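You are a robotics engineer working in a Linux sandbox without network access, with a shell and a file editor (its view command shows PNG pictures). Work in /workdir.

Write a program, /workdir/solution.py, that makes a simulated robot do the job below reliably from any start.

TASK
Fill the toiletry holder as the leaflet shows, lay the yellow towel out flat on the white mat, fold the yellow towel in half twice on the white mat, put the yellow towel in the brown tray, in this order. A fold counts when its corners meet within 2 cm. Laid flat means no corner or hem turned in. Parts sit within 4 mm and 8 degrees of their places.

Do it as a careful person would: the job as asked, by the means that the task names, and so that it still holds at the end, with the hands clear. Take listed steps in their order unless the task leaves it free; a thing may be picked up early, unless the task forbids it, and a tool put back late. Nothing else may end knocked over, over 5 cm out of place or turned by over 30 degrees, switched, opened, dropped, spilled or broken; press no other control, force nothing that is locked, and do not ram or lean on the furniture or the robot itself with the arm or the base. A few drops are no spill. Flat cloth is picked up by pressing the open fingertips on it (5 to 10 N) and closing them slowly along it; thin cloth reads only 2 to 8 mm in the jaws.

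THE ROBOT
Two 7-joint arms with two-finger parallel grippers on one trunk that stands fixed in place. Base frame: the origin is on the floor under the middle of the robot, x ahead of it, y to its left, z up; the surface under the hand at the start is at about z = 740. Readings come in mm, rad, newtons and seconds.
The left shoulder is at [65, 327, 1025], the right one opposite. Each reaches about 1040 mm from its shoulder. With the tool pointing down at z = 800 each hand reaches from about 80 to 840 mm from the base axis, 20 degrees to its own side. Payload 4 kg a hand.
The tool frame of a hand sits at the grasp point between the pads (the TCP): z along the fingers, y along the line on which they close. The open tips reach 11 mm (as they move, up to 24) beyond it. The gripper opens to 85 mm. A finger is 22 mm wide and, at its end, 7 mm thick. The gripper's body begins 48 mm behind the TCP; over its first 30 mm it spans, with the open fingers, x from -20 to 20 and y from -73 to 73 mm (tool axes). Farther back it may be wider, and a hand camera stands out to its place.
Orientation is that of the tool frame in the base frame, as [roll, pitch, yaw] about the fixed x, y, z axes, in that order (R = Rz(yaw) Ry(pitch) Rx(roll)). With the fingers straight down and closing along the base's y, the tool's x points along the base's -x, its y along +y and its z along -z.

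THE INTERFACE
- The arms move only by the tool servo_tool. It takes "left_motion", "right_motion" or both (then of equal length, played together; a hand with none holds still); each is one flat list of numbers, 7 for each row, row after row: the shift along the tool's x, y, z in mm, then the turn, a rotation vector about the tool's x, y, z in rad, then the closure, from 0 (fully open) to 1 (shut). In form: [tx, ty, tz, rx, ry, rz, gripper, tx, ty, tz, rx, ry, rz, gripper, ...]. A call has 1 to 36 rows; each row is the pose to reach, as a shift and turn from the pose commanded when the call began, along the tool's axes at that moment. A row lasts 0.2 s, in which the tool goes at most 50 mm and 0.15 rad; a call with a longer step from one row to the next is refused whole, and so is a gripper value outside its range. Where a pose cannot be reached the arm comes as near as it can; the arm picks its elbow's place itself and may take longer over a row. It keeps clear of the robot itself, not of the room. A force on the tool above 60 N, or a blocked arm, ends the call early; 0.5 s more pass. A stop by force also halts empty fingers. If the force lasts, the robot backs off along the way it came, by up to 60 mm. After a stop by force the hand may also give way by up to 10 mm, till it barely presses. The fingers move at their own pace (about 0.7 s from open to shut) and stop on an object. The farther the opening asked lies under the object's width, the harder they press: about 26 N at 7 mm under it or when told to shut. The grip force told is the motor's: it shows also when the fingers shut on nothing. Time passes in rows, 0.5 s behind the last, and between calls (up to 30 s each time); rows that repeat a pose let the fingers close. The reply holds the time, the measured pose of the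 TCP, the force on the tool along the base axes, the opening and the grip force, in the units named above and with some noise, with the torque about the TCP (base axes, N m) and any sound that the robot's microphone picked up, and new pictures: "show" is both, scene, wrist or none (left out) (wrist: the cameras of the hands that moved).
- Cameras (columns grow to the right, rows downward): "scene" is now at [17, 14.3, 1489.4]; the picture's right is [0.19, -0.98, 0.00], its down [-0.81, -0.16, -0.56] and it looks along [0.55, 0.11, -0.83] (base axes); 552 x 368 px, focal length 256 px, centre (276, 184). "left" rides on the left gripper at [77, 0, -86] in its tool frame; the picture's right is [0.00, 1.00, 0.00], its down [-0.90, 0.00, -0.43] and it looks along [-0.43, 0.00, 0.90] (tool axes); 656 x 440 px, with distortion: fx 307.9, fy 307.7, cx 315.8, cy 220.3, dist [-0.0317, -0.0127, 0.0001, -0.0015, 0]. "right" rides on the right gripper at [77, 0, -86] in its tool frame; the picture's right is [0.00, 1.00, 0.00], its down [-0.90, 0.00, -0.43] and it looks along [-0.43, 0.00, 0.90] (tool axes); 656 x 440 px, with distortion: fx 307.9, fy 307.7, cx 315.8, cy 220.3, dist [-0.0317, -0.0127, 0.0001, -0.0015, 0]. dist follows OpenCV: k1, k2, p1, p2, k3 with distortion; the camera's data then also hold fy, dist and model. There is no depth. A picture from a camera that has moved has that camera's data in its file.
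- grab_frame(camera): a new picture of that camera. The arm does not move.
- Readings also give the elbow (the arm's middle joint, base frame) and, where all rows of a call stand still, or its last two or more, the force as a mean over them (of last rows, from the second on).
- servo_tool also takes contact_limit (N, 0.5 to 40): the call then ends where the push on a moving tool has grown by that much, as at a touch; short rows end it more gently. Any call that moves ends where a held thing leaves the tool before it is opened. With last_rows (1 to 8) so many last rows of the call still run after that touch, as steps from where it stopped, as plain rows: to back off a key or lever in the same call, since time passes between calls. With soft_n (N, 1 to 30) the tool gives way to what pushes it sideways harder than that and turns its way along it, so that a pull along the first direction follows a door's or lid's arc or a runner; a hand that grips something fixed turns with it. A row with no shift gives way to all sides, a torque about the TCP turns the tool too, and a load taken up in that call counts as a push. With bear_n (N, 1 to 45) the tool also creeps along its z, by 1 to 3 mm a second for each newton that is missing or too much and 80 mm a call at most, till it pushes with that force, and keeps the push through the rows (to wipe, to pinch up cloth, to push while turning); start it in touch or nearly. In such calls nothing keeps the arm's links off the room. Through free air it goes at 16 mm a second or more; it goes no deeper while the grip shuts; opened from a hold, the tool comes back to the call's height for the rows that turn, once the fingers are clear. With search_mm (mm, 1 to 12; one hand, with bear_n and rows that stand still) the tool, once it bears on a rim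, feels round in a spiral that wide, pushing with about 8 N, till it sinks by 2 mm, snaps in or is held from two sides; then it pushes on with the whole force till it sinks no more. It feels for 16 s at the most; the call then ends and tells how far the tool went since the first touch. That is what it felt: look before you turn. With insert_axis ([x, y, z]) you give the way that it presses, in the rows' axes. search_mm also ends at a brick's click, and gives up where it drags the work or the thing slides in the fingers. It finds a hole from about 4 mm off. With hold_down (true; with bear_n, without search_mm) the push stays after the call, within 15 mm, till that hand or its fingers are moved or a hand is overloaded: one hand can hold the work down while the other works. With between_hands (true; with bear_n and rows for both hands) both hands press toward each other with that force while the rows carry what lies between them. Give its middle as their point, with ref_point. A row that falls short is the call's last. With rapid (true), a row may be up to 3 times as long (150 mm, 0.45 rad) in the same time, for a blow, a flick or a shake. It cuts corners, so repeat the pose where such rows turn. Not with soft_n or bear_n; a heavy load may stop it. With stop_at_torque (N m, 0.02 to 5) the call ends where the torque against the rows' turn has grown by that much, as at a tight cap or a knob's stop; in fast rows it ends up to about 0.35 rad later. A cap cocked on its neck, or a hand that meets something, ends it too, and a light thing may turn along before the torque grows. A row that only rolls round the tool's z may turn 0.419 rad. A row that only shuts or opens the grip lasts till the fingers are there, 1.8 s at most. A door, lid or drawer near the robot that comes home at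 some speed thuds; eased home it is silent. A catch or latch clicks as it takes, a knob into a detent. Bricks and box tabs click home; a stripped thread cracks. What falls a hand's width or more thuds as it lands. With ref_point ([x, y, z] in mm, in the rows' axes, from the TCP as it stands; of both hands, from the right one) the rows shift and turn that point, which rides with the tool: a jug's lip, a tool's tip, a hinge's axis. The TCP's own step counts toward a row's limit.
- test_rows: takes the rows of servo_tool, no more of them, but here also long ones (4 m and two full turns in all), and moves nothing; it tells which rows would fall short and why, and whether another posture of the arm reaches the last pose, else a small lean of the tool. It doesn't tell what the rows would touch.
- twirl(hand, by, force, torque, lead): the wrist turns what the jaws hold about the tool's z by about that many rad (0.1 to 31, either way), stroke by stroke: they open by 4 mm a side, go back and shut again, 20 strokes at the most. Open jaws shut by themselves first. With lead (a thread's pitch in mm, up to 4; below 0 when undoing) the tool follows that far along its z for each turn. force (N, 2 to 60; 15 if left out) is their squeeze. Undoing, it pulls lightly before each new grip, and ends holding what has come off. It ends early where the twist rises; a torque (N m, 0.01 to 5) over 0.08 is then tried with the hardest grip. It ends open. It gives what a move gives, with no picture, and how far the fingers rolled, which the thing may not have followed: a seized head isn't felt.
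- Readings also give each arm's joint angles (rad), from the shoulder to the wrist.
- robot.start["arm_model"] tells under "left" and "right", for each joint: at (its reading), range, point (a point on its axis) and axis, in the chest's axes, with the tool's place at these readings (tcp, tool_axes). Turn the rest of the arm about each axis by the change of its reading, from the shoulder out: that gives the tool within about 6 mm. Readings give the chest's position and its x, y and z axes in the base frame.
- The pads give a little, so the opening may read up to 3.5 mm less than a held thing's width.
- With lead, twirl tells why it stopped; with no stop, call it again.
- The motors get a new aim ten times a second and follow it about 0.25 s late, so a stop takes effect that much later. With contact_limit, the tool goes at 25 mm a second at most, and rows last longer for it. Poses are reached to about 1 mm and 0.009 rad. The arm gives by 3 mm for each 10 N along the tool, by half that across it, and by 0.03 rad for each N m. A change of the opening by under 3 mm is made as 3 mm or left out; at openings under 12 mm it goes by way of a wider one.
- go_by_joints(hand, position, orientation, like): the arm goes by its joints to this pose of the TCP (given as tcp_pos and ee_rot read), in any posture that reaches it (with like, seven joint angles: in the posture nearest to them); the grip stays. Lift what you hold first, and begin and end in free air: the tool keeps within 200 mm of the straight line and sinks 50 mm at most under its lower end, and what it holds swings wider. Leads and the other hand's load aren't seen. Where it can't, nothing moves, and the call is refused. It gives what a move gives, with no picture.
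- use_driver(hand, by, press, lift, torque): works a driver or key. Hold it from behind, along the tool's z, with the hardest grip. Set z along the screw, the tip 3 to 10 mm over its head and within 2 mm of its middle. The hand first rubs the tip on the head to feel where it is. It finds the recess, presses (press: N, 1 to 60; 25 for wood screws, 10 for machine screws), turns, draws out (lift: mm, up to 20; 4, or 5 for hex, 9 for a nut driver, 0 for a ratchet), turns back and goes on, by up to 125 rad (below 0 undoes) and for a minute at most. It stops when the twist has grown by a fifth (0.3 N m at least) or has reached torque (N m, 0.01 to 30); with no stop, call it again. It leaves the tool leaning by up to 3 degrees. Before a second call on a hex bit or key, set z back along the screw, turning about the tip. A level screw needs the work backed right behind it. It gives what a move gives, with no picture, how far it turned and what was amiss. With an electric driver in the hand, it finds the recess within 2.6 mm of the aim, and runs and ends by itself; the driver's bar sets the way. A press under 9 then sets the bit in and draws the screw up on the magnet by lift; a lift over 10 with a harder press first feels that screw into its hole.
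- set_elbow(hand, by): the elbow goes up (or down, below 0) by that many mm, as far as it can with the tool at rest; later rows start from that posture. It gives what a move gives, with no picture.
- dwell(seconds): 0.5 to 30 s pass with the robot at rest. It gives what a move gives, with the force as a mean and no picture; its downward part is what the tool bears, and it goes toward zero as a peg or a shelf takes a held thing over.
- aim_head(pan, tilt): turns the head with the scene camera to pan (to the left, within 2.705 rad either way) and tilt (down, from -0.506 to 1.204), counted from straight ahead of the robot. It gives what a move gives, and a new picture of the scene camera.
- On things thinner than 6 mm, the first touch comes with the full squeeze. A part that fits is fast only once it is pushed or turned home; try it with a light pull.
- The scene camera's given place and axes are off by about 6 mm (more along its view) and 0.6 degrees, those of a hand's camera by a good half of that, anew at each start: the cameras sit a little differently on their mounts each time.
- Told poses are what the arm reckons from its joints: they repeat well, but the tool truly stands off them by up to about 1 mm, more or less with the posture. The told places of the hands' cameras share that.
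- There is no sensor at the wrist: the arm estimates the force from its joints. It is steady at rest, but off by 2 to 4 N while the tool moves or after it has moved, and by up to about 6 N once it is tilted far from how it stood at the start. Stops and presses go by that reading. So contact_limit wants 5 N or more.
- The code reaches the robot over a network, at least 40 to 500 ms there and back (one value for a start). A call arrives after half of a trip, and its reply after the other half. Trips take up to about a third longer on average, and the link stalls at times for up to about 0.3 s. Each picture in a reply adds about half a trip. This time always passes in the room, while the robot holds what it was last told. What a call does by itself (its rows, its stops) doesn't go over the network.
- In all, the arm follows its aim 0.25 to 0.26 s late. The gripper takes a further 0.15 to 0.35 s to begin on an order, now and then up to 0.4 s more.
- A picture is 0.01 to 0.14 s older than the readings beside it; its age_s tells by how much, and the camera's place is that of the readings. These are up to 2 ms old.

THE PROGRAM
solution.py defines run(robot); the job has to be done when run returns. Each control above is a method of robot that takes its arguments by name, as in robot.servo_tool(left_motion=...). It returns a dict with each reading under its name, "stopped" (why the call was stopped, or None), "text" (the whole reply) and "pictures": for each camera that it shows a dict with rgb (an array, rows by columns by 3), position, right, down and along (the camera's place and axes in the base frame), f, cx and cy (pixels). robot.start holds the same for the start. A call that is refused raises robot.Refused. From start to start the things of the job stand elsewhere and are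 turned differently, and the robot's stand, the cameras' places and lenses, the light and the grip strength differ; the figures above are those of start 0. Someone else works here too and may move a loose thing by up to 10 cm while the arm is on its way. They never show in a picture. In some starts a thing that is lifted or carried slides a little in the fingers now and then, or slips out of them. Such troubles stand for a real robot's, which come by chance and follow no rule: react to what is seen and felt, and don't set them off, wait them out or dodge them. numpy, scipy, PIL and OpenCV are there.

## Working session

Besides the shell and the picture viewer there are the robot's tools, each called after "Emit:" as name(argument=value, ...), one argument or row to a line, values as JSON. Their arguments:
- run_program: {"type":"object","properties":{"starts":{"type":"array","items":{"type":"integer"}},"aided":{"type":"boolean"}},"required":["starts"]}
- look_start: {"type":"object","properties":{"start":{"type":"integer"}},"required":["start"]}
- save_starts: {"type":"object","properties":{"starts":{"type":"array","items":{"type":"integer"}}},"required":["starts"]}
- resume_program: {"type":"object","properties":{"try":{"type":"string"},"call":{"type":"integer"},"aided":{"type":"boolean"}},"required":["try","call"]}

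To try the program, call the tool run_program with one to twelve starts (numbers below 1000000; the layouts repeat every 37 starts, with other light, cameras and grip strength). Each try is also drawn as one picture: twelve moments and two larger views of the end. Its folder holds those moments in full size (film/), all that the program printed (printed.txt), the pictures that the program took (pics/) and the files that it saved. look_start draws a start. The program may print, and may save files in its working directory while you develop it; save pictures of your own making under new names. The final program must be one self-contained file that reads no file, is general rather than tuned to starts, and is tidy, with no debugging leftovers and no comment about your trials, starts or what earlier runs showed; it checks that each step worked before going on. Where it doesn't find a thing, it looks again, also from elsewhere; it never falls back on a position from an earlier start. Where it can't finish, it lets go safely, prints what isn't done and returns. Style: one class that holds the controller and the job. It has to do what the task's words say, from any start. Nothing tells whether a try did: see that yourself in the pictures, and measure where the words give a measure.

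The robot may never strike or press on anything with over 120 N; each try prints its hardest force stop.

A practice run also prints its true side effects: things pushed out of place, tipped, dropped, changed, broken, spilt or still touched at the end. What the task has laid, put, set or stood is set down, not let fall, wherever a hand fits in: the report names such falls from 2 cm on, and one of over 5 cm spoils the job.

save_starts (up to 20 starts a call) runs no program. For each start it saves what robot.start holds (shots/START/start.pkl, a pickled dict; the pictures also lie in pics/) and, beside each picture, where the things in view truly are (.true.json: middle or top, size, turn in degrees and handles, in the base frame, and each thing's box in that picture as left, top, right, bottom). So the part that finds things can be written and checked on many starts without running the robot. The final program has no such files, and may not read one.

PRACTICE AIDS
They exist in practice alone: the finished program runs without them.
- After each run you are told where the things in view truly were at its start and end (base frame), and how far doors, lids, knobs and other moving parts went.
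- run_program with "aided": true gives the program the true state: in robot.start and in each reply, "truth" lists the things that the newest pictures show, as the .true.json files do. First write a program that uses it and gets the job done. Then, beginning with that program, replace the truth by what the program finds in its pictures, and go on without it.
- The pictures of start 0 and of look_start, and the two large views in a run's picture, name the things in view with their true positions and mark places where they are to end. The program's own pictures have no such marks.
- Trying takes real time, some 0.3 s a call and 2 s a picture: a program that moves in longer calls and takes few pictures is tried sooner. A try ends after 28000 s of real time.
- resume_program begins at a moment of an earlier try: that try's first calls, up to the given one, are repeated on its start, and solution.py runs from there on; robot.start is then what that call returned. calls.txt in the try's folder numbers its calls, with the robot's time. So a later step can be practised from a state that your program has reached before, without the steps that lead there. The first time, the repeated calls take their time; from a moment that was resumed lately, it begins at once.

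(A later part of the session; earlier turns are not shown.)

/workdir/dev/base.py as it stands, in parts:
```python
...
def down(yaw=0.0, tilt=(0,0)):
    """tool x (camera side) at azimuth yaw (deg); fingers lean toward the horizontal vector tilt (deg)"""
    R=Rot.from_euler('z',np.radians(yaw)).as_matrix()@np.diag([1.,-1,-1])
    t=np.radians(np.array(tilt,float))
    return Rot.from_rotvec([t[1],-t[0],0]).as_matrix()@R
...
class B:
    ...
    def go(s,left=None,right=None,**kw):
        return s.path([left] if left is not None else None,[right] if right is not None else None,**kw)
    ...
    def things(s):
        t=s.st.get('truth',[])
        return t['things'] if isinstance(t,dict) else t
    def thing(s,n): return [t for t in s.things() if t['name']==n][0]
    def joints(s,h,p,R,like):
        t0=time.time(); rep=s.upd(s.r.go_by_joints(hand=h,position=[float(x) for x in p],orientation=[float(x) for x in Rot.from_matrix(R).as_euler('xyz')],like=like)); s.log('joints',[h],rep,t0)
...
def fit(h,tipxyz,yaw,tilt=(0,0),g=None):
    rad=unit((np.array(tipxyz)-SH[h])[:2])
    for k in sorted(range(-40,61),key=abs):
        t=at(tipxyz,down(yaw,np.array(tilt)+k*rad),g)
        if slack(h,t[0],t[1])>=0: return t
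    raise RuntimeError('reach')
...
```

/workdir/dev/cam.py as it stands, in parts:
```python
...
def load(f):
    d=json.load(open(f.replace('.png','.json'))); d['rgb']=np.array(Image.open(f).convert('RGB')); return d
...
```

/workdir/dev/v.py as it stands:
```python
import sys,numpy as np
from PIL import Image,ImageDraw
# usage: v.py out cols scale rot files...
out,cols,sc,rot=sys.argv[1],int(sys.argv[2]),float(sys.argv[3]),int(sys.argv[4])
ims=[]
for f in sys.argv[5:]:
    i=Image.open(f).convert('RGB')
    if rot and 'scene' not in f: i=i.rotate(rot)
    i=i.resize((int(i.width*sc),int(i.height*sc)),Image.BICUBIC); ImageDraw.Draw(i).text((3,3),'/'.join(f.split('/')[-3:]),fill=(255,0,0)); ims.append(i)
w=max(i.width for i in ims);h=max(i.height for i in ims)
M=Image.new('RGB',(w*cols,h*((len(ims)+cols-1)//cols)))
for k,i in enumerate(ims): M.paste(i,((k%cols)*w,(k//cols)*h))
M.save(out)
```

View /workdir/dev/a.png

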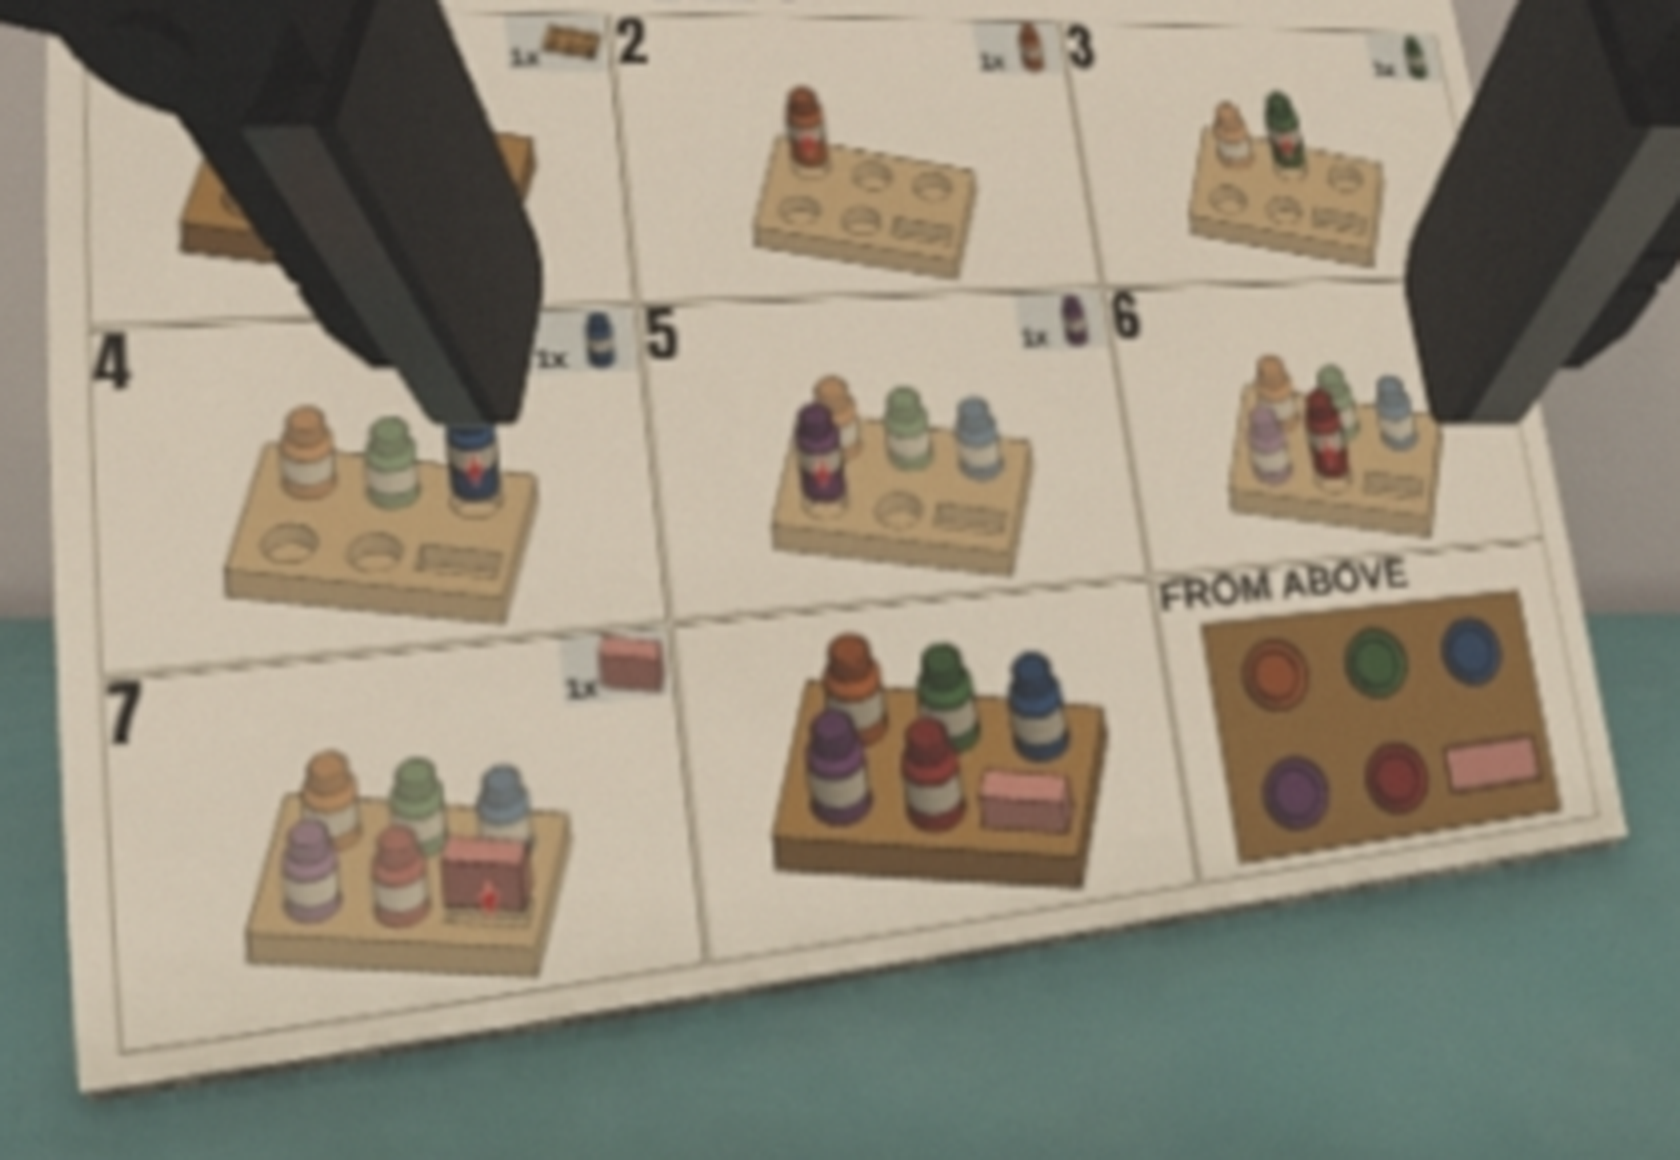

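```bash
cd /workdir; python3 - <<'E'
import pickle,json,numpy as np
for i in range(37):
    s=pickle.load(open(f'shots/{i}/start.pkl','rb'))
    T=json.load(open(f'shots/{i}/pics/000_scene.true.json'))['things']
    d={t['name'].split()[0]:t for t in T}
    print(i,np.round(s['left_tcp_pos']),np.round(np.degrees(s['left_ee_rot'])),np.round(s['right_tcp_pos']),np.round(np.degrees(s['right_ee_rot'])),np.round(s['chest position']),s['head pan, tilt'],len(T))
print(s.keys()); print(s['arm_model']['left'])
E
```

```text
0 [ 444.  374. 1089.] [180.   0. 180.] [375. -22. 994.] [ 180.    0. -180.] [   0.    0. 1025.] [0.194, 0.976] 11
1 [ 501.  339. 1075.] [-180.    0.  180.] [536. -85. 996.] [-180.    0. -180.] [   0.    0. 1025.] [-0.024, 0.894] 11
2 [ 516.  432. 1054.] [-180.    0. -180.] [ 375.  -26. 1042.] [180.   0. 180.] [  -0.    0. 1025.] [0.068, 0.963] 11
3 [ 436.  325. 1080.] [-180.    0. -180.] [ 534.  -96. 1015.] [-180.    0. -180.] [  -0.    0. 1025.] [0.087, 0.918] 11
4 [ 445.  442. 1088.] [ 180.    0. -180.] [ 373.  -44. 1078.] [-180.    0.  180.] [  -0.    0. 1025.] [0.117, 0.955] 10
5 [503. 205. 986.] [ 180.    0. -180.] [ 515. -174. 1022.] [ 180.    0. -180.] [  -0.    0. 1025.] [-0.066, 0.941] 12
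6 [388. 672. 998.] [180.   0. 180.] [ 414. -199. 1075.] [-180.    0. -180.] [  -0.    0. 1025.] [-0.176, 0.759] 10
7 [ 493.  229. 1046.] [-180.    0. -180.] [ 444. -121. 1074.] [ 180.    0. -180.] [  -0.   -0. 1025.] [-0.023, 0.876] 10
8 [ 336.  712. 1016.] [-180.   -0.  180.] [ 373.  -50. 1034.] [ 180.    0. -180.] [   0.   -0. 1025.] [0.035, 0.887] 10
9 [ 476.  408. 1016.] [-180.    0.  180.] [ 376.  -14. 1082.] [180.   0. 180.] [  -0.    0. 1025.] [0.22, 0.986] 10
10 [ 500.  375. 1028.] [ 180.    0. -180.] [ 374.  -47. 1029.] [-180.    0.  180.] [  -0.    0. 1025.] [0.038, 0.96] 11
11 [ 456.  430. 1047.] [-180.   -0. -180.] [ 375.  -28. 1072.] [-180.    0.  180.] [  -0.   -0. 1025.] [0.112, 0.942] 10
12 [ 507.  349. 1006.] [180.   0. 180.] [ 534. -103. 1021.] [ 180.    0. -180.] [   0.   -0. 1025.] [0.134, 0.817] 11
13 [ 326.  720. 1029.] [-180.    0. -180.] [ 536.  -89. 1017.] [-180.    0.  180.] [   0.   -0. 1025.] [0.072, 0.908] 11
14 [ 334.  714. 1016.] [180.   0. 180.] [535. -95. 998.] [-180.    0.  180.] [   0.    0. 1025.] [0.108, 0.929] 11
15 [ 490.  465. 1042.] [ 180.    0. -180.] [ 534. -103. 1002.] [-180.    0. -180.] [  -0.    0. 1025.] [0.14, 0.932] 11
16 [ 449.  306. 1087.] [-180.    0. -180.] [ 375.  -24. 1049.] [ 180.    0. -180.] [   0.    0. 1025.] [0.101, 0.946] 10
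17 [ 460.  290. 1088.] [-180.    0. -180.] [ 447. -106. 1094.] [ 180.    0. -180.] [   0.   -0. 1025.] [-0.096, 0.958] 10
18 [ 509.  367. 1067.] [-180.    0.  180.] [ 449.  -96. 1060.] [ 180.    0. -180.] [  -0.    0. 1025.] [0.072, 0.955] 11
19 [ 470.  272. 1083.] [ 180.    0. -180.] [ 441. -131. 1072.] [180.   0. 180.] [  -0.   -0. 1025.] [0.105, 1.002] 10
20 [502. 376. 993.] [-180.    0. -180.] [ 451.  -92. 1068.] [ 180.    0. -180.] [   0.    0. 1025.] [0.066, 0.911] 11
21 [ 493.  391. 1013.] [-180.    0.  180.] [ 450.  -89. 1065.] [ 180.   -0. -180.] [  -0.   -0. 1025.] [0.045, 0.956] 11
22 [ 423.  179. 1074.] [180.   0. 180.] [ 513. -177. 1027.] [-180.    0. -180.] [  -0.    0. 1025.] [0.028, 0.949] 11
23 [ 375.  682. 1029.] [180.   0. 180.] [ 511. -185. 1009.] [180.   0. 180.] [   0.    0. 1025.] [0.033, 0.873] 11
24 [545. 419. 998.] [ 180.    0. -180.] [ 374.  -43. 1064.] [-180.    0. -180.] [  -0.   -0. 1025.] [0.002, 0.934] 11
25 [538. 322. 990.] [ 180.    0. -180.] [ 451.  -94. 1087.] [180.   0. 180.] [  -0.   -0. 1025.] [-0.003, 1.133] 12
26 [ 241.  626. 1055.] [ 180.    0. -180.] [ 373.  -44. 1051.] [-180.    0.  180.] [  -0.   -0. 1025.] [0.209, 0.887] 10
27 [ 462.  285. 1092.] [180.   0. 180.] [ 522. -148. 1024.] [ 180.    0. -180.] [  -0.   -0. 1025.] [0.01, 0.867] 11
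28 [ 471.  271. 1010.] [-180.    0.  180.] [ 446. -113. 1053.] [-180.    0. -180.] [   0.   -0. 1025.] [-0.002, 0.951] 12
29 [ 308.  575. 1067.] [-180.    0. -180.] [ 502. -208. 1027.] [ 180.    0. -180.] [   0.   -0. 1025.] [-0.063, 0.892] 11
30 [ 476.  262. 1047.] [ 180.    0. -180.] [ 425. -176. 1065.] [180.   0. 180.] [  -0.    0. 1025.] [-0.112, 0.946] 11
31 [ 474.  267. 1088.] [-180.    0. -180.] [ 435. -150. 1054.] [ 180.    0. -180.] [   0.   -0. 1025.] [-0.003, 0.998] 10
32 [ 481.  253. 1011.] [ 180.    0. -180.] [ 448. -104. 1084.] [180.   0. 180.] [   0.    0. 1025.] [0.04, 0.96] 11
33 [ 504.  202. 1039.] [180.   0. 180.] [ 509. -193. 1015.] [-180.    0.  180.] [  -0.   -0. 1025.] [-0.075, 0.946] 11
34 [ 495.  385. 1022.] [180.   0. 180.] [ 454.  -75. 1061.] [180.   0. 180.] [  -0.    0. 1025.] [0.021, 0.951] 12
35 [ 440.  319. 1045.] [-180.   -0. -180.] [ 533. -109. 1025.] [-180.    0.  180.] [   0.    0. 1025.] [0.0, 0.976] 11
36 [ 463.  283. 1076.] [180.  -0. 180.] [ 533. -105.  996.] [ 180.    0. -180.] [  -0.    0. 1025.] [-0.028, 0.878] 11
dict_keys(['stopped', 'text', 'clock', 'left_tcp_pos', 'left_ee_rot', 'left_ft_force', 'left_torque', 'left_gripper_width', 'left_grip_force', 'left_joint angles', 'left_elbow', 'right_tcp_pos', 'right_ee_rot', 'right_ft_force', 'right_torque', 'right_gripper_width', 'right_grip_force', 'right_joint angles', 'right_elbow', 'chest position', 'chest axes', 'head pan, tilt', 'pictures', 'arm_model'])
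{'at': [2.36003, -0.77423, 1.383, 1.52315, 0.76986, 1.7373, 2.25305], 'range': [[-3.05433, 3.05433], [-2.19911, 2.19911], [-3.05433, 3.05433], [0.03491, 2.53073], [-3.05433, 3.05433], [-2.04204, 2.04204], [-3.05433, 3.05433]], 'point': [[60.0, 330.0, -128.4], [63.8, 326.2, 0.0], [172.7, 425.3, 150.4], [273.1, 526.6, 305.2], [398.3, 364.4, 343.9], [463.9, 283.0, 361.3], [463.6, 283.0, 193.8]], 'axis': [[0.0, 0.0, -1.0], [0.7043, -0.7099, 0.0], [0.4963, 0.4925, 0.7149], [0.6301, 0.3622, -0.6869], [0.6202, -0.767, 0.1645], [0.7776, 0.6287, -0.0005], [-0.0012, 0.0007, -1.0]], 'slides': [False, False, False, False, False, False, False], 'tcp': [463.4, 283.1, 51.8], 'tool_axes': [[-1.0, 0.0023, 0.0012], [0.0023, 1.0, 0.0007], [-0.0012, 0.0007, -1.0]]}
```

```bash
cd /workdir; cat dev/base.py > solution.py; cat >> solution.py <<'E'
import json
def run(robot):
    b=B(robot); like=[0,0.4,0,1.5,0,1.2,-1.57]
    b.joints('right',[450,-330,1050],down(-90),like)
    b.joints('left',[450,330,1050],down(90),[0,0.4,0,1.5,0,1.2,1.57])
    b.go(left=([450,640,1100],down(90,(0,15))),right=([470,-480,1080],down(-90,(0,-10))),show='both')
    b.go(left=([620,480,1100],down(90,(10,20))),right=([640,-330,1050],down(-90,(5,-10))),show='wrist')
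    T=b.things()
    H=b.thing('toiletry holder')['centre']
    a=np.degrees(np.arctan2(H[1]-330,H[0]-60))
    for y in (90,0,-90):
        b.go(left=([H[0],H[1],890],down(a+y)),show='wrist')
    for t in T:
        if 'bottle' in t['name'] or 'soap' in t['name']:
            c=t['centre']
            p,R=fit('left',[c[0],c[1],900],90 if c[0]>700 else 0,(10,0) if c[0]>760 else (0,0))
            b.go(left=(p,R),show='wrist')
    json.dump(T,open('truth.json','w'))
E
```

```text
(no output)
```

Emit:
run_program(
  starts=[1,2,3,4,5,6],
  aided=true,
)

```text
start 1: the program ran to its end; ended at 49 s after 13 calls; force stops 0; side effects: none; picture: runs/027_start1/film.png
truly, at the start (base frame, mm): toiletry holder middle [518.0, 423.0, 754.0], turned -90.0 degrees; orange hair wash bottle middle [627.0, 405.0, 783.0], turned 125.0 degrees; green hair balm bottle middle [794.0, 452.0, 783.0], turned -11.0 degrees; blue shower gel bottle middle [730.0, 315.0, 783.0], turned -57.0 degrees; purple hand cream bottle middle [641.0, 342.0, 783.0], turned -34.0 degrees; red bath foam bottle middle [729.0, 477.0, 783.0], turned 102.0 degrees; pink soap bar middle [794.0, 344.0, 762.0], turned -143.0 degrees; yellow towel middle [531.0, -301.0, 752.0], its own corners [[444.0, -203.0, 743.0], [535.0, -474.0, 745.0], [610.0, -386.0, 743.0], [531.0, -134.0, 761.0]], 46% lying open; white mat top [630.0, 100.0, 742.0], turned -90.0 degrees; brown tray top [768.0, -243.0, 745.0], turned -92.0 degrees; brown tray middle [768.0, -243.0, 752.0], turned -92.0 degrees
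truly, at the end (base frame, mm): toiletry holder middle [518.0, 423.0, 754.0], turned -90.0 degrees; orange hair wash bottle middle [627.0, 405.0, 783.0], turned 125.0 degrees; green hair balm bottle middle [794.0, 452.0, 783.0], turned -11.0 degrees; blue shower gel bottle middle [730.0, 315.0, 783.0], turned -57.0 degrees; purple hand cream bottle middle [641.0, 342.0, 783.0], turned -34.0 degrees; red bath foam bottle middle [729.0, 477.0, 783.0], turned 102.0 degrees; pink soap bar middle [794.0, 344.0, 762.0], turned -143.0 degrees; yellow towel middle [531.0, -301.0, 752.0], its own corners [[444.0, -203.0, 743.0], [535.0, -474.0, 745.0], [610.0, -386.0, 743.0], [531.0, -134.0, 761.0]], 46% lying open; white mat top [630.0, 100.0, 742.0], turned -90.0 degrees; brown tray top [768.0, -243.0, 745.0], turned -92.0 degrees; toiletry leaflet middle [975.0, 265.0, 873.0], turned -98.0 degrees; brown tray middle [768.0, -243.0, 752.0], turned -92.0 degrees
1 joints r p[450.4, -330.6, 1050.0] q[-0.1, 0.2, -0.1, 1.6, 0.0, 1.3, -1.6] F[-0.6, 0.1, -0.3] w85.2 gf0.0 None 12.3 12.6
2 joints l p[449.5, 329.8, 1049.5] q[-2.3, -0.8, -1.3, 1.6, -0.8, 1.7, -0.7] F[-0.6, -1.3, 1.0] w85.2 gf0.1 None 20.4 8.0
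3 rows l p[451.2, 640.5, 1099.4] q[-3.0, -0.8, -1.5, 1.3, -0.7, 1.6, -0.3] F[0.1, -0.3, 0.4] w85.2 gf0.0 | r p[469.7, -480.1, 1079.1] q[-0.2, 0.3, 0.0, 1.5, 0.2, 1.4, -1.4] F[-0.7, -0.3, 1.0] w85.2 gf0.1 None 22.9 5.1
4 rows l p[620.2, 480.0, 1099.5] q[-2.7, -0.9, -1.4, 1.1, -0.9, 1.6, -0.8] F[-0.1, -0.7, -0.8] w85.2 gf0.1 | r p[640.1, -329.3, 1050.4] q[0.1, 0.6, -0.0, 1.0, 0.2, 1.5, -1.7] F[-0.7, -2.1, -0.1] w85.2 gf0.0 None 25.0 3.9
5 rows l p[518.1, 424.4, 890.4] q[-2.6, -1.0, -1.6, 1.6, -1.0, 1.5, -0.7] F[0.2, -1.5, 0.3] w85.2 gf0.1 None 27.1 3.3
6 rows l p[517.4, 422.7, 889.8] q[-2.7, -0.8, -1.9, 1.6, -0.8, 1.3, 0.8] F[-0.3, 0.0, 0.3] w85.2 gf0.0 None 30.3 4.4
7 rows l p[517.9, 422.6, 889.7] q[-2.8, -0.7, -2.3, 1.7, -0.6, 1.1, 2.1] F[-0.2, 0.5, 0.3] w85.2 gf0.1 None 33.5 4.5
8 rows l p[627.6, 405.6, 924.1] q[-2.8, -0.9, -2.0, 1.2, -0.8, 1.5, 0.7] F[1.2, -0.9, 0.3] w85.2 gf0.1 None 36.3 3.9
9 rows l p[788.3, 451.0, 923.4] q[-3.1, -1.3, -1.5, 0.6, -1.5, 1.6, -1.0] F[-0.5, -0.3, -0.2] w85.2 gf0.1 None 39.8 5.1
10 rows l p[729.2, 315.1, 924.5] q[-2.9, -1.3, -1.5, 0.6, -1.4, 1.8, -1.2] F[-1.4, 0.4, -0.1] w85.2 gf0.0 None 41.5 2.9
11 rows l p[640.9, 342.5, 923.7] q[-2.7, -1.2, -1.5, 1.1, -1.3, 1.8, 0.7] F[0.4, -0.5, -0.5] w85.2 gf0.1 None 44.7 4.6
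12 rows l p[720.6, 465.0, 923.2] q[-3.1, -1.3, -1.4, 0.7, -1.5, 1.8, -0.8] F[-0.9, -0.6, -0.5] w85.2 gf0.1 None 47.7 4.5
    > left hand out of reach, approached as far as the arm can: row 12 (row 12: joint 1 at its end (1 is at the shoulder); short by 14.0 mm and 0.122 rad)
13 rows l p[788.7, 343.7, 923.2] q[-2.9, -1.3, -1.5, 0.7, -1.6, 1.7, -1.2] F[0.8, 0.5, -1.2] w85.2 gf0.1 None 49.3 2.9

start 2: the program ran to its end; ended at 46 s after 13 calls; force stops 0; side effects: none; picture: runs/027_start2/film.png
truly, at the start (base frame, mm): toiletry holder middle [404.0, 402.0, 754.0], turned -101.0 degrees; orange hair wash bottle middle [669.0, 343.0, 783.0], turned 16.0 degrees; green hair balm bottle middle [597.0, 391.0, 783.0], turned 157.0 degrees; blue shower gel bottle middle [451.0, 589.0, 783.0], turned 10.0 degrees; purple hand cream bottle middle [576.0, 561.0, 783.0], turned -25.0 degrees; red bath foam bottle middle [680.0, 470.0, 783.0], turned -89.0 degrees; pink soap bar middle [505.0, 535.0, 762.0], turned 165.0 degrees; yellow towel middle [424.0, -325.0, 752.0], its own corners [[338.0, -226.0, 743.0], [426.0, -498.0, 745.0], [502.0, -411.0, 743.0], [425.0, -158.0, 761.0]], 46% lying open; white mat top [530.0, 100.0, 742.0], turned -90.0 degrees; brown tray top [691.0, -243.0, 745.0], turned -59.0 degrees; toiletry leaflet middle [881.0, 290.0, 873.0], turned -104.0 degrees
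truly, at the end (base frame, mm): toiletry holder middle [404.0, 402.0, 754.0], turned -101.0 degrees; orange hair wash bottle middle [669.0, 343.0, 783.0], turned 16.0 degrees; green hair balm bottle middle [597.0, 391.0, 783.0], turned 157.0 degrees; blue shower gel bottle middle [451.0, 589.0, 783.0], turned 10.0 degrees; purple hand cream bottle middle [576.0, 561.0, 783.0], turned -25.0 degrees; red bath foam bottle middle [680.0, 470.0, 783.0], turned -89.0 degrees; pink soap bar middle [505.0, 535.0, 762.0], turned 165.0 degrees; yellow towel middle [424.0, -325.0, 752.0], its own corners [[338.0, -226.0, 743.0], [426.0, -498.0, 745.0], [502.0, -411.0, 743.0], [425.0, -158.0, 761.0]], 46% lying open; white mat top [530.0, 100.0, 742.0], turned -90.0 degrees; brown tray top [691.0, -243.0, 745.0], turned -59.0 degrees; brown tray middle [691.0, -243.0, 752.0], turned -59.0 degrees
1 joints r p[450.0, -330.0, 1050.1] q[-0.1, 0.2, -0.1, 1.6, 0.0, 1.3, -1.6] F[-0.5, 1.2, -1.0] w85.0 gf0.1 None 12.1 12.1
2 joints l p[449.6, 330.1, 1050.0] q[-2.3, -0.8, -1.3, 1.6, -0.8, 1.7, -0.7] F[-1.3, -1.1, -0.6] w85.0 gf0.1 None 19.9 7.9
3 rows l p[451.4, 640.8, 1098.2] q[-3.0, -0.8, -1.5, 1.3, -0.7, 1.6, -0.3] F[-1.5, -1.3, 0.0] w85.0 gf0.0 | r p[469.5, -480.7, 1080.2] q[-0.2, 0.3, 0.0, 1.5, 0.2, 1.4, -1.4] F[-0.5, 1.7, -1.6] w85.0 gf0.0 None 22.3 5.2
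4 rows l p[619.9, 478.2, 1099.7] q[-2.7, -0.9, -1.4, 1.1, -0.9, 1.6, -0.8] F[-2.1, -1.3, -1.5] w85.0 gf0.0 | r p[640.9, -329.9, 1049.7] q[0.1, 0.6, -0.0, 1.0, 0.2, 1.5, -1.7] F[-0.5, -0.6, -0.8] w85.0 gf0.0 None 24.6 4.0
5 rows l p[403.6, 401.7, 890.4] q[-2.5, -0.9, -1.5, 2.0, -1.0, 1.4, -0.5] F[-1.0, 0.0, -0.9] w85.0 gf0.1 None 27.2 3.8
6 rows l p[404.7, 402.0, 889.7] q[-2.5, -0.7, -1.8, 2.0, -0.7, 1.1, 0.8] F[-1.3, 0.1, -1.1] w85.0 gf0.1 None 30.4 4.5
7 rows l p[403.8, 402.3, 890.0] q[-2.7, -0.4, -2.2, 2.0, -0.5, 0.9, 2.1] F[-0.3, -1.7, 0.5] w85.0 gf0.1 None 33.7 4.9
8 rows l p[668.7, 342.5, 923.2] q[-2.8, -1.0, -2.1, 1.0, -0.8, 1.5, 0.5] F[-0.9, 0.1, -0.5] w85.0 gf0.0 None 36.6 4.1
9 rows l p[596.7, 391.6, 924.6] q[-2.8, -0.9, -2.0, 1.3, -0.8, 1.4, 0.7] F[-0.6, 0.4, -0.4] w85.0 gf0.1 None 38.1 2.7
10 rows l p[451.4, 588.9, 925.0] q[-3.1, -0.8, -1.8, 1.6, -0.8, 1.4, 1.3] F[-1.3, -0.9, -0.8] w85.0 gf0.0 None 40.4 3.4
11 rows l p[575.6, 561.0, 922.4] q[-3.1, -1.0, -1.8, 1.2, -1.0, 1.6, 1.1] F[-2.1, -0.1, 0.4] w85.0 gf0.0 None 42.0 2.9
12 rows l p[680.4, 469.9, 923.8] q[-3.0, -1.1, -1.8, 0.8, -1.1, 1.7, 0.7] F[-1.9, 0.0, -0.4] w85.0 gf0.1 None 43.7 3.4
13 rows l p[504.2, 535.3, 924.1] q[-2.9, -0.9, -1.7, 1.5, -0.9, 1.5, 1.2] F[-0.6, 0.2, -0.2] w85.0 gf0.0 None 45.6 2.9

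start 3: the program ran to its end; ended at 55 s after 13 calls; force stops 0; side effects: none; picture: runs/027_start3/film.png
truly, at the start (base frame, mm): toiletry holder middle [474.0, 494.0, 754.0], turned -98.0 degrees; orange hair wash bottle middle [597.0, 435.0, 783.0], turned -172.0 degrees; green hair balm bottle middle [742.0, 511.0, 783.0], turned -84.0 degrees; blue shower gel bottle middle [530.0, 363.0, 783.0], turned 20.0 degrees; purple hand cream bottle middle [642.0, 490.0, 783.0], turned -91.0 degrees; red bath foam bottle middle [439.0, 359.0, 783.0], turned -142.0 degrees; pink soap bar middle [731.0, 381.0, 762.0], turned 117.0 degrees; yellow towel middle [494.0, -249.0, 752.0], its own corners [[413.0, -146.0, 743.0], [487.0, -422.0, 745.0], [568.0, -339.0, 743.0], [504.0, -82.0, 761.0]], 46% lying open; white mat top [580.0, 150.0, 742.0], turned -90.0 degrees; brown tray top [697.0, -180.0, 745.0], turned -93.0 degrees; brown tray middle [697.0, -180.0, 752.0], turned -93.0 degrees
truly, at the end (base frame, mm): toiletry holder middle [474.0, 494.0, 754.0], turned -98.0 degrees; orange hair wash bottle middle [597.0, 435.0, 783.0], turned -172.0 degrees; green hair balm bottle middle [742.0, 511.0, 783.0], turned -84.0 degrees; blue shower gel bottle middle [530.0, 363.0, 783.0], turned 20.0 degrees; purple hand cream bottle middle [642.0, 490.0, 783.0], turned -91.0 degrees; red bath foam bottle middle [439.0, 359.0, 783.0], turned -142.0 degrees; pink soap bar middle [731.0, 381.0, 762.0], turned 117.0 degrees; yellow towel middle [494.0, -249.0, 752.0], its own corners [[413.0, -146.0, 743.0], [487.0, -422.0, 745.0], [568.0, -339.0, 743.0], [504.0, -82.0, 761.0]], 46% lying open; white mat top [580.0, 150.0, 742.0], turned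 -90.0 degrees; brown tray top [697.0, -180.0, 745.0], turned -93.0 degrees; toiletry leaflet middle [951.0, 160.0, 873.0], turned -86.0 degrees; brown tray middle [697.0, -180.0, 752.0], turned -93.0 degrees
1 joints r p[450.1, -329.8, 1049.8] q[-0.1, 0.2, -0.1, 1.6, 0.0, 1.3, -1.6] F[-0.3, 0.7, 0.9] w85.1 gf0.1 None 12.4 12.7
2 joints l p[450.1, 330.0, 1049.8] q[-2.3, -0.8, -1.3, 1.6, -0.8, 1.8, -0.7] F[-1.6, 1.1, -0.9] w85.1 gf0.2 None 24.4 12.0
3 rows l p[450.8, 640.2, 1100.3] q[-3.0, -0.8, -1.5, 1.3, -0.7, 1.6, -0.3] F[-2.0, 1.4, -1.0] w85.1 gf0.0 | r p[469.1, -480.6, 1079.5] q[-0.2, 0.3, 0.0, 1.5, 0.2, 1.4, -1.4] F[-1.4, 0.5, 0.6] w85.1 gf0.1 None 26.9 5.2
4 rows l p[620.4, 479.8, 1099.6] q[-2.7, -0.9, -1.4, 1.1, -0.9, 1.6, -0.8] F[-3.0, 1.8, 0.4] w85.1 gf0.0 | r p[640.8, -329.4, 1049.4] q[0.1, 0.6, -0.0, 1.0, 0.2, 1.5, -1.7] F[-1.1, -0.2, 0.8] w85.1 gf0.1 None 29.1 4.2
5 rows l p[473.6, 493.0, 890.1] q[-2.8, -1.0, -1.6, 1.7, -1.0, 1.5, -0.6] F[-3.3, 0.3, -1.8] w85.1 gf0.1 None 31.5 3.4
6 rows l p[474.1, 493.9, 890.2] q[-2.8, -0.8, -1.9, 1.7, -0.8, 1.2, 0.8] F[-1.4, 1.4, 1.2] w85.1 gf0.0 None 34.9 4.5
7 rows l p[474.3, 493.5, 890.1] q[-3.0, -0.7, -2.2, 1.7, -0.6, 1.1, 2.2] F[-1.6, 3.0, -0.3] w85.1 gf0.0 None 38.2 4.7
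8 rows l p[596.7, 436.3, 924.6] q[-2.8, -0.9, -2.0, 1.3, -0.8, 1.4, 0.8] F[-2.3, 3.4, -2.0] w85.1 gf0.0 None 40.9 4.0
9 rows l p[715.7, 494.8, 923.2] q[-3.1, -1.3, -1.5, 0.8, -1.5, 1.8, -0.6] F[-0.9, 2.3, 0.7] w85.1 gf0.0 None 44.2 4.6
    > left hand out of reach, approached as far as the arm can: row 11 (row 11: joint 1 at its end (1 is at the shoulder); short by 14.0 mm and 0.14 rad)
10 rows l p[530.1, 363.9, 924.9] q[-2.5, -1.1, -1.4, 1.6, -1.1, 1.7, 1.0] F[-1.0, 2.5, -0.7] w85.1 gf0.0 None 47.1 4.4
11 rows l p[642.4, 489.4, 923.2] q[-3.0, -1.2, -1.6, 1.0, -1.2, 1.8, 0.9] F[-1.7, 0.4, -1.7] w85.1 gf0.1 None 49.1 3.3
12 rows l p[438.4, 359.5, 924.1] q[-2.4, -1.1, -1.3, 1.9, -1.0, 1.7, 1.2] F[-0.9, 2.1, 0.1] w85.1 gf0.1 None 51.5 3.2
13 rows l p[731.4, 381.1, 923.8] q[-3.0, -1.3, -1.5, 0.6, -1.5, 1.9, -1.1] F[-3.1, 3.0, -0.9] w85.1 gf0.0 None 54.9 4.1

start 4: the program ran to its end; ended at 44 s after 13 calls; force stops 0; side effects: none; picture: runs/027_start4/film.png
truly, at the start (base frame, mm): toiletry holder middle [446.0, 442.0, 754.0], turned -80.0 degrees; orange hair wash bottle middle [674.0, 420.0, 783.0], turned 168.0 degrees; green hair balm bottle middle [606.0, 421.0, 783.0], turned 175.0 degrees; blue shower gel bottle middle [580.0, 483.0, 783.0], turned 74.0 degrees; purple hand cream bottle middle [672.0, 353.0, 783.0], turned -39.0 degrees; red bath foam bottle middle [500.0, 647.0, 783.0], turned 6.0 degrees; pink soap bar middle [675.0, 601.0, 762.0], turned 26.0 degrees; yellow towel middle [436.0, -255.0, 752.0], its own corners [[362.0, -147.0, 743.0], [419.0, -428.0, 745.0], [504.0, -350.0, 743.0], [456.0, -89.0, 761.0]], 46% lying open; white mat top [530.0, 150.0, 742.0], turned -90.0 degrees; brown tray top [687.0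, -169.0, 745.0], turned -94.0 degrees
truly, at the end (base frame, mm): toiletry holder middle [446.0, 442.0, 754.0], turned -80.0 degrees; orange hair wash bottle middle [674.0, 420.0, 783.0], turned 168.0 degrees; green hair balm bottle middle [606.0, 421.0, 783.0], turned 175.0 degrees; blue shower gel bottle middle [580.0, 483.0, 783.0], turned 74.0 degrees; purple hand cream bottle middle [672.0, 353.0, 783.0], turned -39.0 degrees; red bath foam bottle middle [500.0, 647.0, 783.0], turned 6.0 degrees; pink soap bar middle [675.0, 601.0, 762.0], turned 26.0 degrees; yellow towel middle [436.0, -255.0, 752.0], its own corners [[362.0, -147.0, 743.0], [419.0, -428.0, 745.0], [504.0, -350.0, 743.0], [456.0, -89.0, 761.0]], 46% lying open; white mat top [530.0, 150.0, 742.0], turned -90.0 degrees; brown tray top [687.0, -169.0, 745.0], turned -94.0 degrees; brown tray middle [687.0, -169.0, 752.0], turned -94.0 degrees
1 joints r p[450.2, -330.4, 1050.3] q[-0.1, 0.2, -0.1, 1.6, 0.0, 1.3, -1.6] F[0.2, 0.5, -1.1] w85.2 gf0.1 None 12.2 13.8
2 joints l p[450.1, 330.0, 1049.5] q[-2.3, -0.8, -1.3, 1.6, -0.8, 1.8, -0.7] F[1.5, 1.0, -0.1] w85.2 gf0.0 None 20.4 8.0
3 rows l p[450.6, 640.7, 1099.0] q[-3.0, -0.8, -1.5, 1.3, -0.7, 1.6, -0.3] F[2.4, 2.1, -0.1] w85.2 gf0.1 | r p[469.8, -479.8, 1079.8] q[-0.2, 0.3, -0.0, 1.5, 0.2, 1.4, -1.4] F[-1.4, 1.5, -1.7] w85.2 gf0.1 None 22.7 4.8
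4 rows l p[620.4, 479.4, 1099.3] q[-2.7, -0.9, -1.4, 1.1, -0.9, 1.6, -0.8] F[2.3, 1.4, 0.3] w85.2 gf0.0 | r p[641.1, -330.4, 1049.5] q[0.1, 0.6, -0.0, 1.0, 0.2, 1.5, -1.7] F[-1.5, -0.8, -1.0] w85.2 gf0.0 None 24.8 4.0
5 rows l p[445.6, 441.5, 890.0] q[-2.6, -1.0, -1.6, 1.9, -1.0, 1.4, -0.5] F[3.1, 1.2, 0.7] w85.2 gf0.1 None 27.0 3.5
6 rows l p[446.3, 442.0, 890.2] q[-2.7, -0.7, -1.9, 1.9, -0.8, 1.2, 0.8] F[0.3, 2.3, -0.9] w85.2 gf0.0 None 30.2 4.1
7 rows l p[445.7, 442.2, 890.0] q[-2.9, -0.6, -2.2, 1.9, -0.5, 1.0, 2.1] F[2.3, 2.2, 0.3] w85.2 gf0.1 None 33.4 4.7
8 rows l p[674.0, 419.9, 924.0] q[-3.0, -1.0, -2.1, 0.9, -0.8, 1.6, 0.6] F[1.3, 0.4, -0.1] w85.2 gf0.2 None 36.2 4.2
9 rows l p[605.8, 420.0, 924.2] q[-2.8, -0.9, -2.0, 1.3, -0.8, 1.4, 0.7] F[1.3, 0.5, -0.3] w85.2 gf0.2 None 37.4 2.4
10 rows l p[579.7, 483.6, 923.7] q[-2.9, -0.9, -2.0, 1.3, -0.8, 1.4, 0.9] F[3.8, 1.0, -0.3] w85.2 gf0.0 None 38.5 2.4
11 rows l p[672.2, 352.9, 923.8] q[-2.8, -1.0, -2.1, 1.0, -0.8, 1.5, 0.5] F[-0.3, 1.9, -1.0] w85.2 gf0.2 None 40.1 2.6
12 rows l p[532.0, 587.4, 923.1] q[-3.1, -1.1, -1.6, 1.3, -1.1, 1.7, 1.3] F[-0.3, 0.4, -0.2] w85.2 gf0.1 None 42.7 4.1
    > left hand out of reach, approached as far as the arm can: row 8 (row 8: joint 1 at its end (1 is at the shoulder); short by 30.0 mm and 0.0 rad)
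13 rows l p[537.6, 586.3, 923.4] q[-3.1, -1.1, -1.6, 1.3, -1.1, 1.7, 1.3] F[1.0, 2.3, -0.6] w85.2 gf0.0 None 43.5 2.2
    > left hand out of reach, approached as far as the arm can: row 1 (row 1: joint 1 at its end (1 is at the shoulder); short by 30.0 mm and 0.0 rad)

start 5: the program ran to its end; ended at 52 s after 13 calls; force stops 0; side effects: none; picture: runs/027_start5/film.png
truly, at the start (base frame, mm): toiletry holder middle [431.0, 295.0, 754.0], turned -93.0 degrees; orange hair wash bottle middle [496.0, 467.0, 783.0], turned -150.0 degrees; green hair balm bottle middle [662.0, 368.0, 783.0], turned -120.0 degrees; blue shower gel bottle middle [536.0, 191.0, 783.0], turned -69.0 degrees; purple hand cream bottle middle [672.0, 475.0, 783.0], turned 10.0 degrees; red bath foam bottle middle [634.0, 217.0, 783.0], turned 110.0 degrees; pink soap bar middle [575.0, 483.0, 762.0], turned -93.0 degrees; yellow towel middle [431.0, -392.0, 752.0], its own corners [[345.0, -293.0, 743.0], [434.0, -565.0, 745.0], [510.0, -478.0, 743.0], [432.0, -225.0, 761.0]], 46% lying open; white mat top [530.0, 0.0, 742.0], turned -90.0 degrees; brown tray top [704.0, -338.0, 745.0], turned -79.0 degrees; brown tray middle [704.0, -338.0, 752.0], turned -79.0 degrees; toiletry leaflet middle [905.0, 139.0, 873.0], turned -79.0 degrees
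truly, at the end (base frame, mm): toiletry holder middle [431.0, 295.0, 754.0], turned -93.0 degrees; orange hair wash bottle middle [496.0, 467.0, 783.0], turned -150.0 degrees; green hair balm bottle middle [662.0, 368.0, 783.0], turned -120.0 degrees; blue shower gel bottle middle [536.0, 191.0, 783.0], turned -69.0 degrees; purple hand cream bottle middle [672.0, 475.0, 783.0], turned 10.0 degrees; red bath foam bottle middle [634.0, 217.0, 783.0], turned 110.0 degrees; pink soap bar middle [575.0, 483.0, 762.0], turned -93.0 degrees; yellow towel middle [431.0, -392.0, 752.0], its own corners [[345.0, -293.0, 743.0], [434.0, -565.0, 745.0], [510.0, -478.0, 743.0], [432.0, -225.0, 761.0]], 46% lying open; white mat top [530.0, 0.0, 742.0], turned -90.0 degrees; brown tray top [704.0, -338.0, 745.0], turned -79.0 degrees; brown tray middle [704.0, -338.0, 752.0], turned -79.0 degrees
1 joints r p[450.3, -329.5, 1050.2] q[-0.1, 0.2, -0.1, 1.6, 0.0, 1.3, -1.6] F[-0.6, 0.2, -2.0] w85.2 gf0.2 None 12.5 14.0
2 joints l p[450.3, 330.4, 1050.2] q[-2.3, -0.8, -1.3, 1.6, -0.8, 1.8, -0.7] F[0.6, -0.8, -2.1] w85.2 gf0.1 None 22.5 9.7
3 rows l p[449.0, 640.0, 1099.7] q[-3.0, -0.8, -1.5, 1.3, -0.7, 1.6, -0.3] F[0.1, -0.6, -0.7] w85.2 gf0.0 | r p[469.6, -480.4, 1079.5] q[-0.2, 0.3, -0.0, 1.5, 0.2, 1.4, -1.4] F[0.8, 0.6, -2.1] w85.2 gf0.0 None 25.0 5.5
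4 rows l p[620.7, 480.2, 1100.7] q[-2.7, -0.9, -1.4, 1.1, -0.9, 1.6, -0.8] F[-1.0, -0.5, -1.2] w85.2 gf0.1 | r p[639.9, -330.5, 1050.1] q[0.1, 0.6, -0.0, 1.0, 0.2, 1.5, -1.7] F[0.4, -0.6, -2.7] w85.2 gf0.0 None 27.3 4.0
5 rows l p[430.0, 295.8, 889.8] q[-2.2, -1.0, -1.5, 2.0, -1.0, 1.4, -0.5] F[-1.4, 0.4, 0.1] w85.2 gf0.1 None 30.1 4.0
6 rows l p[431.6, 295.5, 890.0] q[-2.3, -0.7, -1.8, 2.0, -0.8, 1.1, 0.8] F[0.2, 0.2, -1.8] w85.2 gf0.0 None 33.5 4.8
7 rows l p[430.7, 295.2, 890.2] q[-2.4, -0.5, -2.2, 2.0, -0.5, 0.9, 2.1] F[0.4, 0.8, -0.3] w85.2 gf0.1 None 36.8 4.9
8 rows l p[495.9, 466.9, 923.0] q[-2.8, -0.8, -1.9, 1.6, -0.8, 1.3, 1.0] F[-1.3, -0.1, 0.8] w85.2 gf0.1 None 40.2 4.9
9 rows l p[661.7, 367.1, 925.4] q[-2.8, -1.0, -2.0, 1.0, -0.9, 1.6, 0.6] F[0.3, -0.4, -0.8] w85.2 gf0.1 None 42.1 3.2
10 rows l p[536.2, 191.0, 924.5] q[-2.2, -0.9, -1.9, 1.5, -0.8, 1.4, 0.4] F[-0.5, -1.6, -0.8] w85.2 gf0.1 None 44.2 3.5
11 rows l p[672.9, 476.0, 923.8] q[-3.1, -1.1, -2.0, 0.9, -0.9, 1.6, 0.7] F[-0.1, 0.3, 0.0] w85.2 gf0.1 None 46.8 4.1
12 rows l p[633.9, 216.2, 924.5] q[-2.5, -1.0, -2.0, 1.1, -0.9, 1.5, 0.3] F[0.0, 1.5, 0.4] w85.2 gf0.1 None 49.4 3.9
13 rows l p[575.3, 483.4, 923.5] q[-2.9, -0.9, -2.0, 1.3, -0.8, 1.4, 0.9] F[-0.6, 0.2, -1.0] w85.2 gf0.1 None 51.8 3.7

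start 6: the program ran to its end; ended at 49 s after 13 calls; force stops 0; side effects: none; picture: runs/027_start6/film.png
truly, at the start (base frame, mm): toiletry holder middle [611.0, 237.0, 756.0], turned 3.0 degrees; orange hair wash bottle middle [699.0, 360.0, 783.0], turned 160.0 degrees; green hair balm bottle middle [746.0, 241.0, 783.0], turned -79.0 degrees; blue shower gel bottle middle [489.0, 368.0, 783.0], turned 160.0 degrees; purple hand cream bottle middle [780.0, 343.0, 783.0], turned 81.0 degrees; red bath foam bottle middle [651.0, 437.0, 783.0], turned -149.0 degrees; pink soap bar middle [581.0, 429.0, 762.0], turned -167.0 degrees; yellow towel middle [532.0, -364.0, 752.0], its own corners [[448.0, -263.0, 743.0], [530.0, -537.0, 745.0], [608.0, -452.0, 743.0], [537.0, -197.0, 761.0]], 46% lying open; white mat top [630.0, 50.0, 742.0], turned -90.0 degrees; brown tray top [826.0, -282.0, 745.0], turned -105.0 degrees
truly, at the end (base frame, mm): toiletry holder middle [611.0, 237.0, 756.0], turned 3.0 degrees; orange hair wash bottle middle [699.0, 360.0, 783.0], turned 160.0 degrees; green hair balm bottle middle [746.0, 241.0, 783.0], turned -79.0 degrees; blue shower gel bottle middle [489.0, 368.0, 783.0], turned 160.0 degrees; purple hand cream bottle middle [780.0, 343.0, 783.0], turned 81.0 degrees; red bath foam bottle middle [651.0, 437.0, 783.0], turned -149.0 degrees; pink soap bar middle [581.0, 429.0, 762.0], turned -167.0 degrees; yellow towel middle [532.0, -364.0, 752.0], its own corners [[448.0, -263.0, 743.0], [530.0, -537.0, 745.0], [608.0, -452.0, 743.0], [537.0, -197.0, 761.0]], 46% lying open; white mat top [630.0, 50.0, 742.0], turned -90.0 degrees; brown tray top [826.0, -282.0, 745.0], turned -105.0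 degrees; brown tray middle [826.0, -282.0, 752.0], turned -105.0 degrees
1 joints r p[449.8, -330.3, 1050.3] q[-0.1, 0.2, -0.2, 1.6, 0.0, 1.3, -1.6] F[-0.1, -2.1, 0.1] w85.2 gf0.1 None 12.2 12.0
2 joints l p[449.8, 330.1, 1049.9] q[-2.3, -0.8, -1.3, 1.6, -0.8, 1.8, -0.7] F[0.2, -2.5, -0.6] w85.2 gf0.0 None 17.9 5.6
3 rows l p[450.1, 640.5, 1099.0] q[-3.0, -0.8, -1.5, 1.3, -0.7, 1.6, -0.3] F[0.1, -1.1, 0.3] w85.2 gf0.1 | r p[470.0, -479.7, 1079.3] q[-0.3, 0.3, -0.1, 1.5, 0.2, 1.4, -1.4] F[0.0, 0.1, 1.1] w85.2 gf0.0 None 20.3 4.7
4 rows l p[620.9, 479.8, 1099.6] q[-2.7, -0.9, -1.4, 1.1, -0.9, 1.6, -0.8] F[-0.1, -1.0, -0.9] w85.2 gf0.1 | r p[640.4, -330.4, 1049.2] q[0.1, 0.6, -0.1, 1.0, 0.2, 1.5, -1.7] F[-0.3, -1.6, -1.2] w85.2 gf0.0 None 22.4 3.9
5 rows l p[610.0, 237.1, 890.2] q[-2.4, -1.1, -1.7, 1.3, -1.1, 1.6, -0.8] F[0.4, 0.5, -0.8] w85.2 gf0.1 None 25.1 3.7
6 rows l p[611.9, 237.2, 889.9] q[-2.5, -1.0, -1.9, 1.3, -0.9, 1.4, 0.7] F[0.9, -0.5, -0.7] w85.2 gf0.1 None 28.3 4.4
7 rows l p[611.1, 236.1, 890.8] q[-2.6, -0.9, -2.2, 1.3, -0.7, 1.3, 2.1] F[-0.5, -1.4, -0.1] w85.2 gf0.0 None 31.5 4.5
8 rows l p[698.8, 360.0, 923.2] q[-2.9, -1.1, -2.0, 0.8, -1.0, 1.6, 0.5] F[0.7, -1.6, -0.5] w85.2 gf0.1 None 34.9 4.8
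9 rows l p[744.5, 241.0, 922.9] q[-2.8, -1.2, -1.8, 0.7, -1.2, 1.7, -1.3] F[0.5, -0.6, -1.2] w85.2 gf0.1 None 38.1 4.7
10 rows l p[489.0, 368.5, 924.8] q[-2.5, -0.7, -1.9, 1.7, -0.7, 1.2, 0.8] F[1.1, -1.3, -0.3] w85.2 gf0.1 None 41.4 4.6
11 rows l p[776.0, 344.8, 921.7] q[-2.9, -1.2, -1.8, 0.6, -1.2, 1.6, -1.2] F[0.2, -0.5, 0.4] w85.2 gf0.0 None 44.6 5.1
12 rows l p[650.6, 437.0, 924.0] q[-2.9, -1.0, -1.9, 1.1, -1.0, 1.6, 0.7] F[-0.9, -0.7, 0.5] w85.2 gf0.0 None 47.9 4.4
13 rows l p[581.2, 428.7, 924.3] q[-2.8, -1.0, -1.8, 1.4, -0.9, 1.5, 0.9] F[0.2, -1.2, -0.9] w85.2 gf0.1 None 49.1 2.4
```

```bash
cd /workdir; head -4 runs/005_start0/printed.txt | cut -c1-250; grep -n "joints(" runs/005_start0/solution.py; ls runs/027_start1 runs/027_start1/pics; python3 dev/v.py dev/a.png 4 0.62 0 $(ls runs/027_start6/pics/*.png | tail -n +4)
```

```text
[{'name': 'toiletry holder', 'centre': [435.0, 549.0, 754.0], 'size': [176.0, 112.0, 28.0], 'yaw': -17.0, 'tilt': 0, 'foot_top_z': [740.0, 768.0]}, {'name': 'orange hair wash bottle', 'centre': [586.0, 602.0, 783.0], 'size': [32.0, 32.0, 86.0], 'yaw'
1 joints r p[450.0, -330.6, 1050.3] q[-0.1, 0.2, -0.1, 1.6, 0.0, 1.3, -1.6] F[1.1, 0.9, -1.0] w85.3 gf0.1 None 12.2 13.5
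2 joints l p[449.4, 330.0, 1050.2] q[-0.1, 0.2, -0.1, 1.6, 0.0, 1.3, -1.6] F[0.8, -0.5, -0.2] w85.3 gf0.0 None 24.9 15.5
3    TOWEL [440.0, -202.0, 752.0] [[359.0, -99.0, 743.0], [433.0, -375.0, 745.0], [514.0, -292.0, 743.0], [450.0, -35.0, 761.0]] 0.46 773.0
65:    def joints(s,h,p,R,like):
66:        t0=time.time(); rep=s.upd(s.r.go_by_joints(hand=h,position=[float(x) for x in p],orientation=[float(x) for x in Rot.from_matrix(R).as_euler('xyz')],like=like)); s.log('joints',[h],rep,t0)
74:    b.joints('right',[450,-330,1050],down(-90),[0,0.4,0,1.5,0,1.2,-1.57])
75:    b.joints('left',[450,330,1050],down(90),[0,0.4,0,1.5,0,1.2,-1.57])
runs/027_start1:
calls.txt
film
film.png
pics
printed.txt
solution.py
truth.json

runs/027_start1/pics:
000_left.json
000_left.png
000_right.json
000_right.png
000_scene.json
000_scene.png
005_left.json
005_left.png
005_right.json
005_right.png
005_scene.json
005_scene.png
006_left.json
006_left.png
006_right.json
006_right.png
007_left.json
007_left.png
008_left.json
008_left.png
010_left.json
010_left.png
011_left.json
011_left.png
013_left.json
013_left.png
014_left.json
014_left.png
016_left.json
016_left.png
017_left.json
017_left.png
019_left.json
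019_left.png
```

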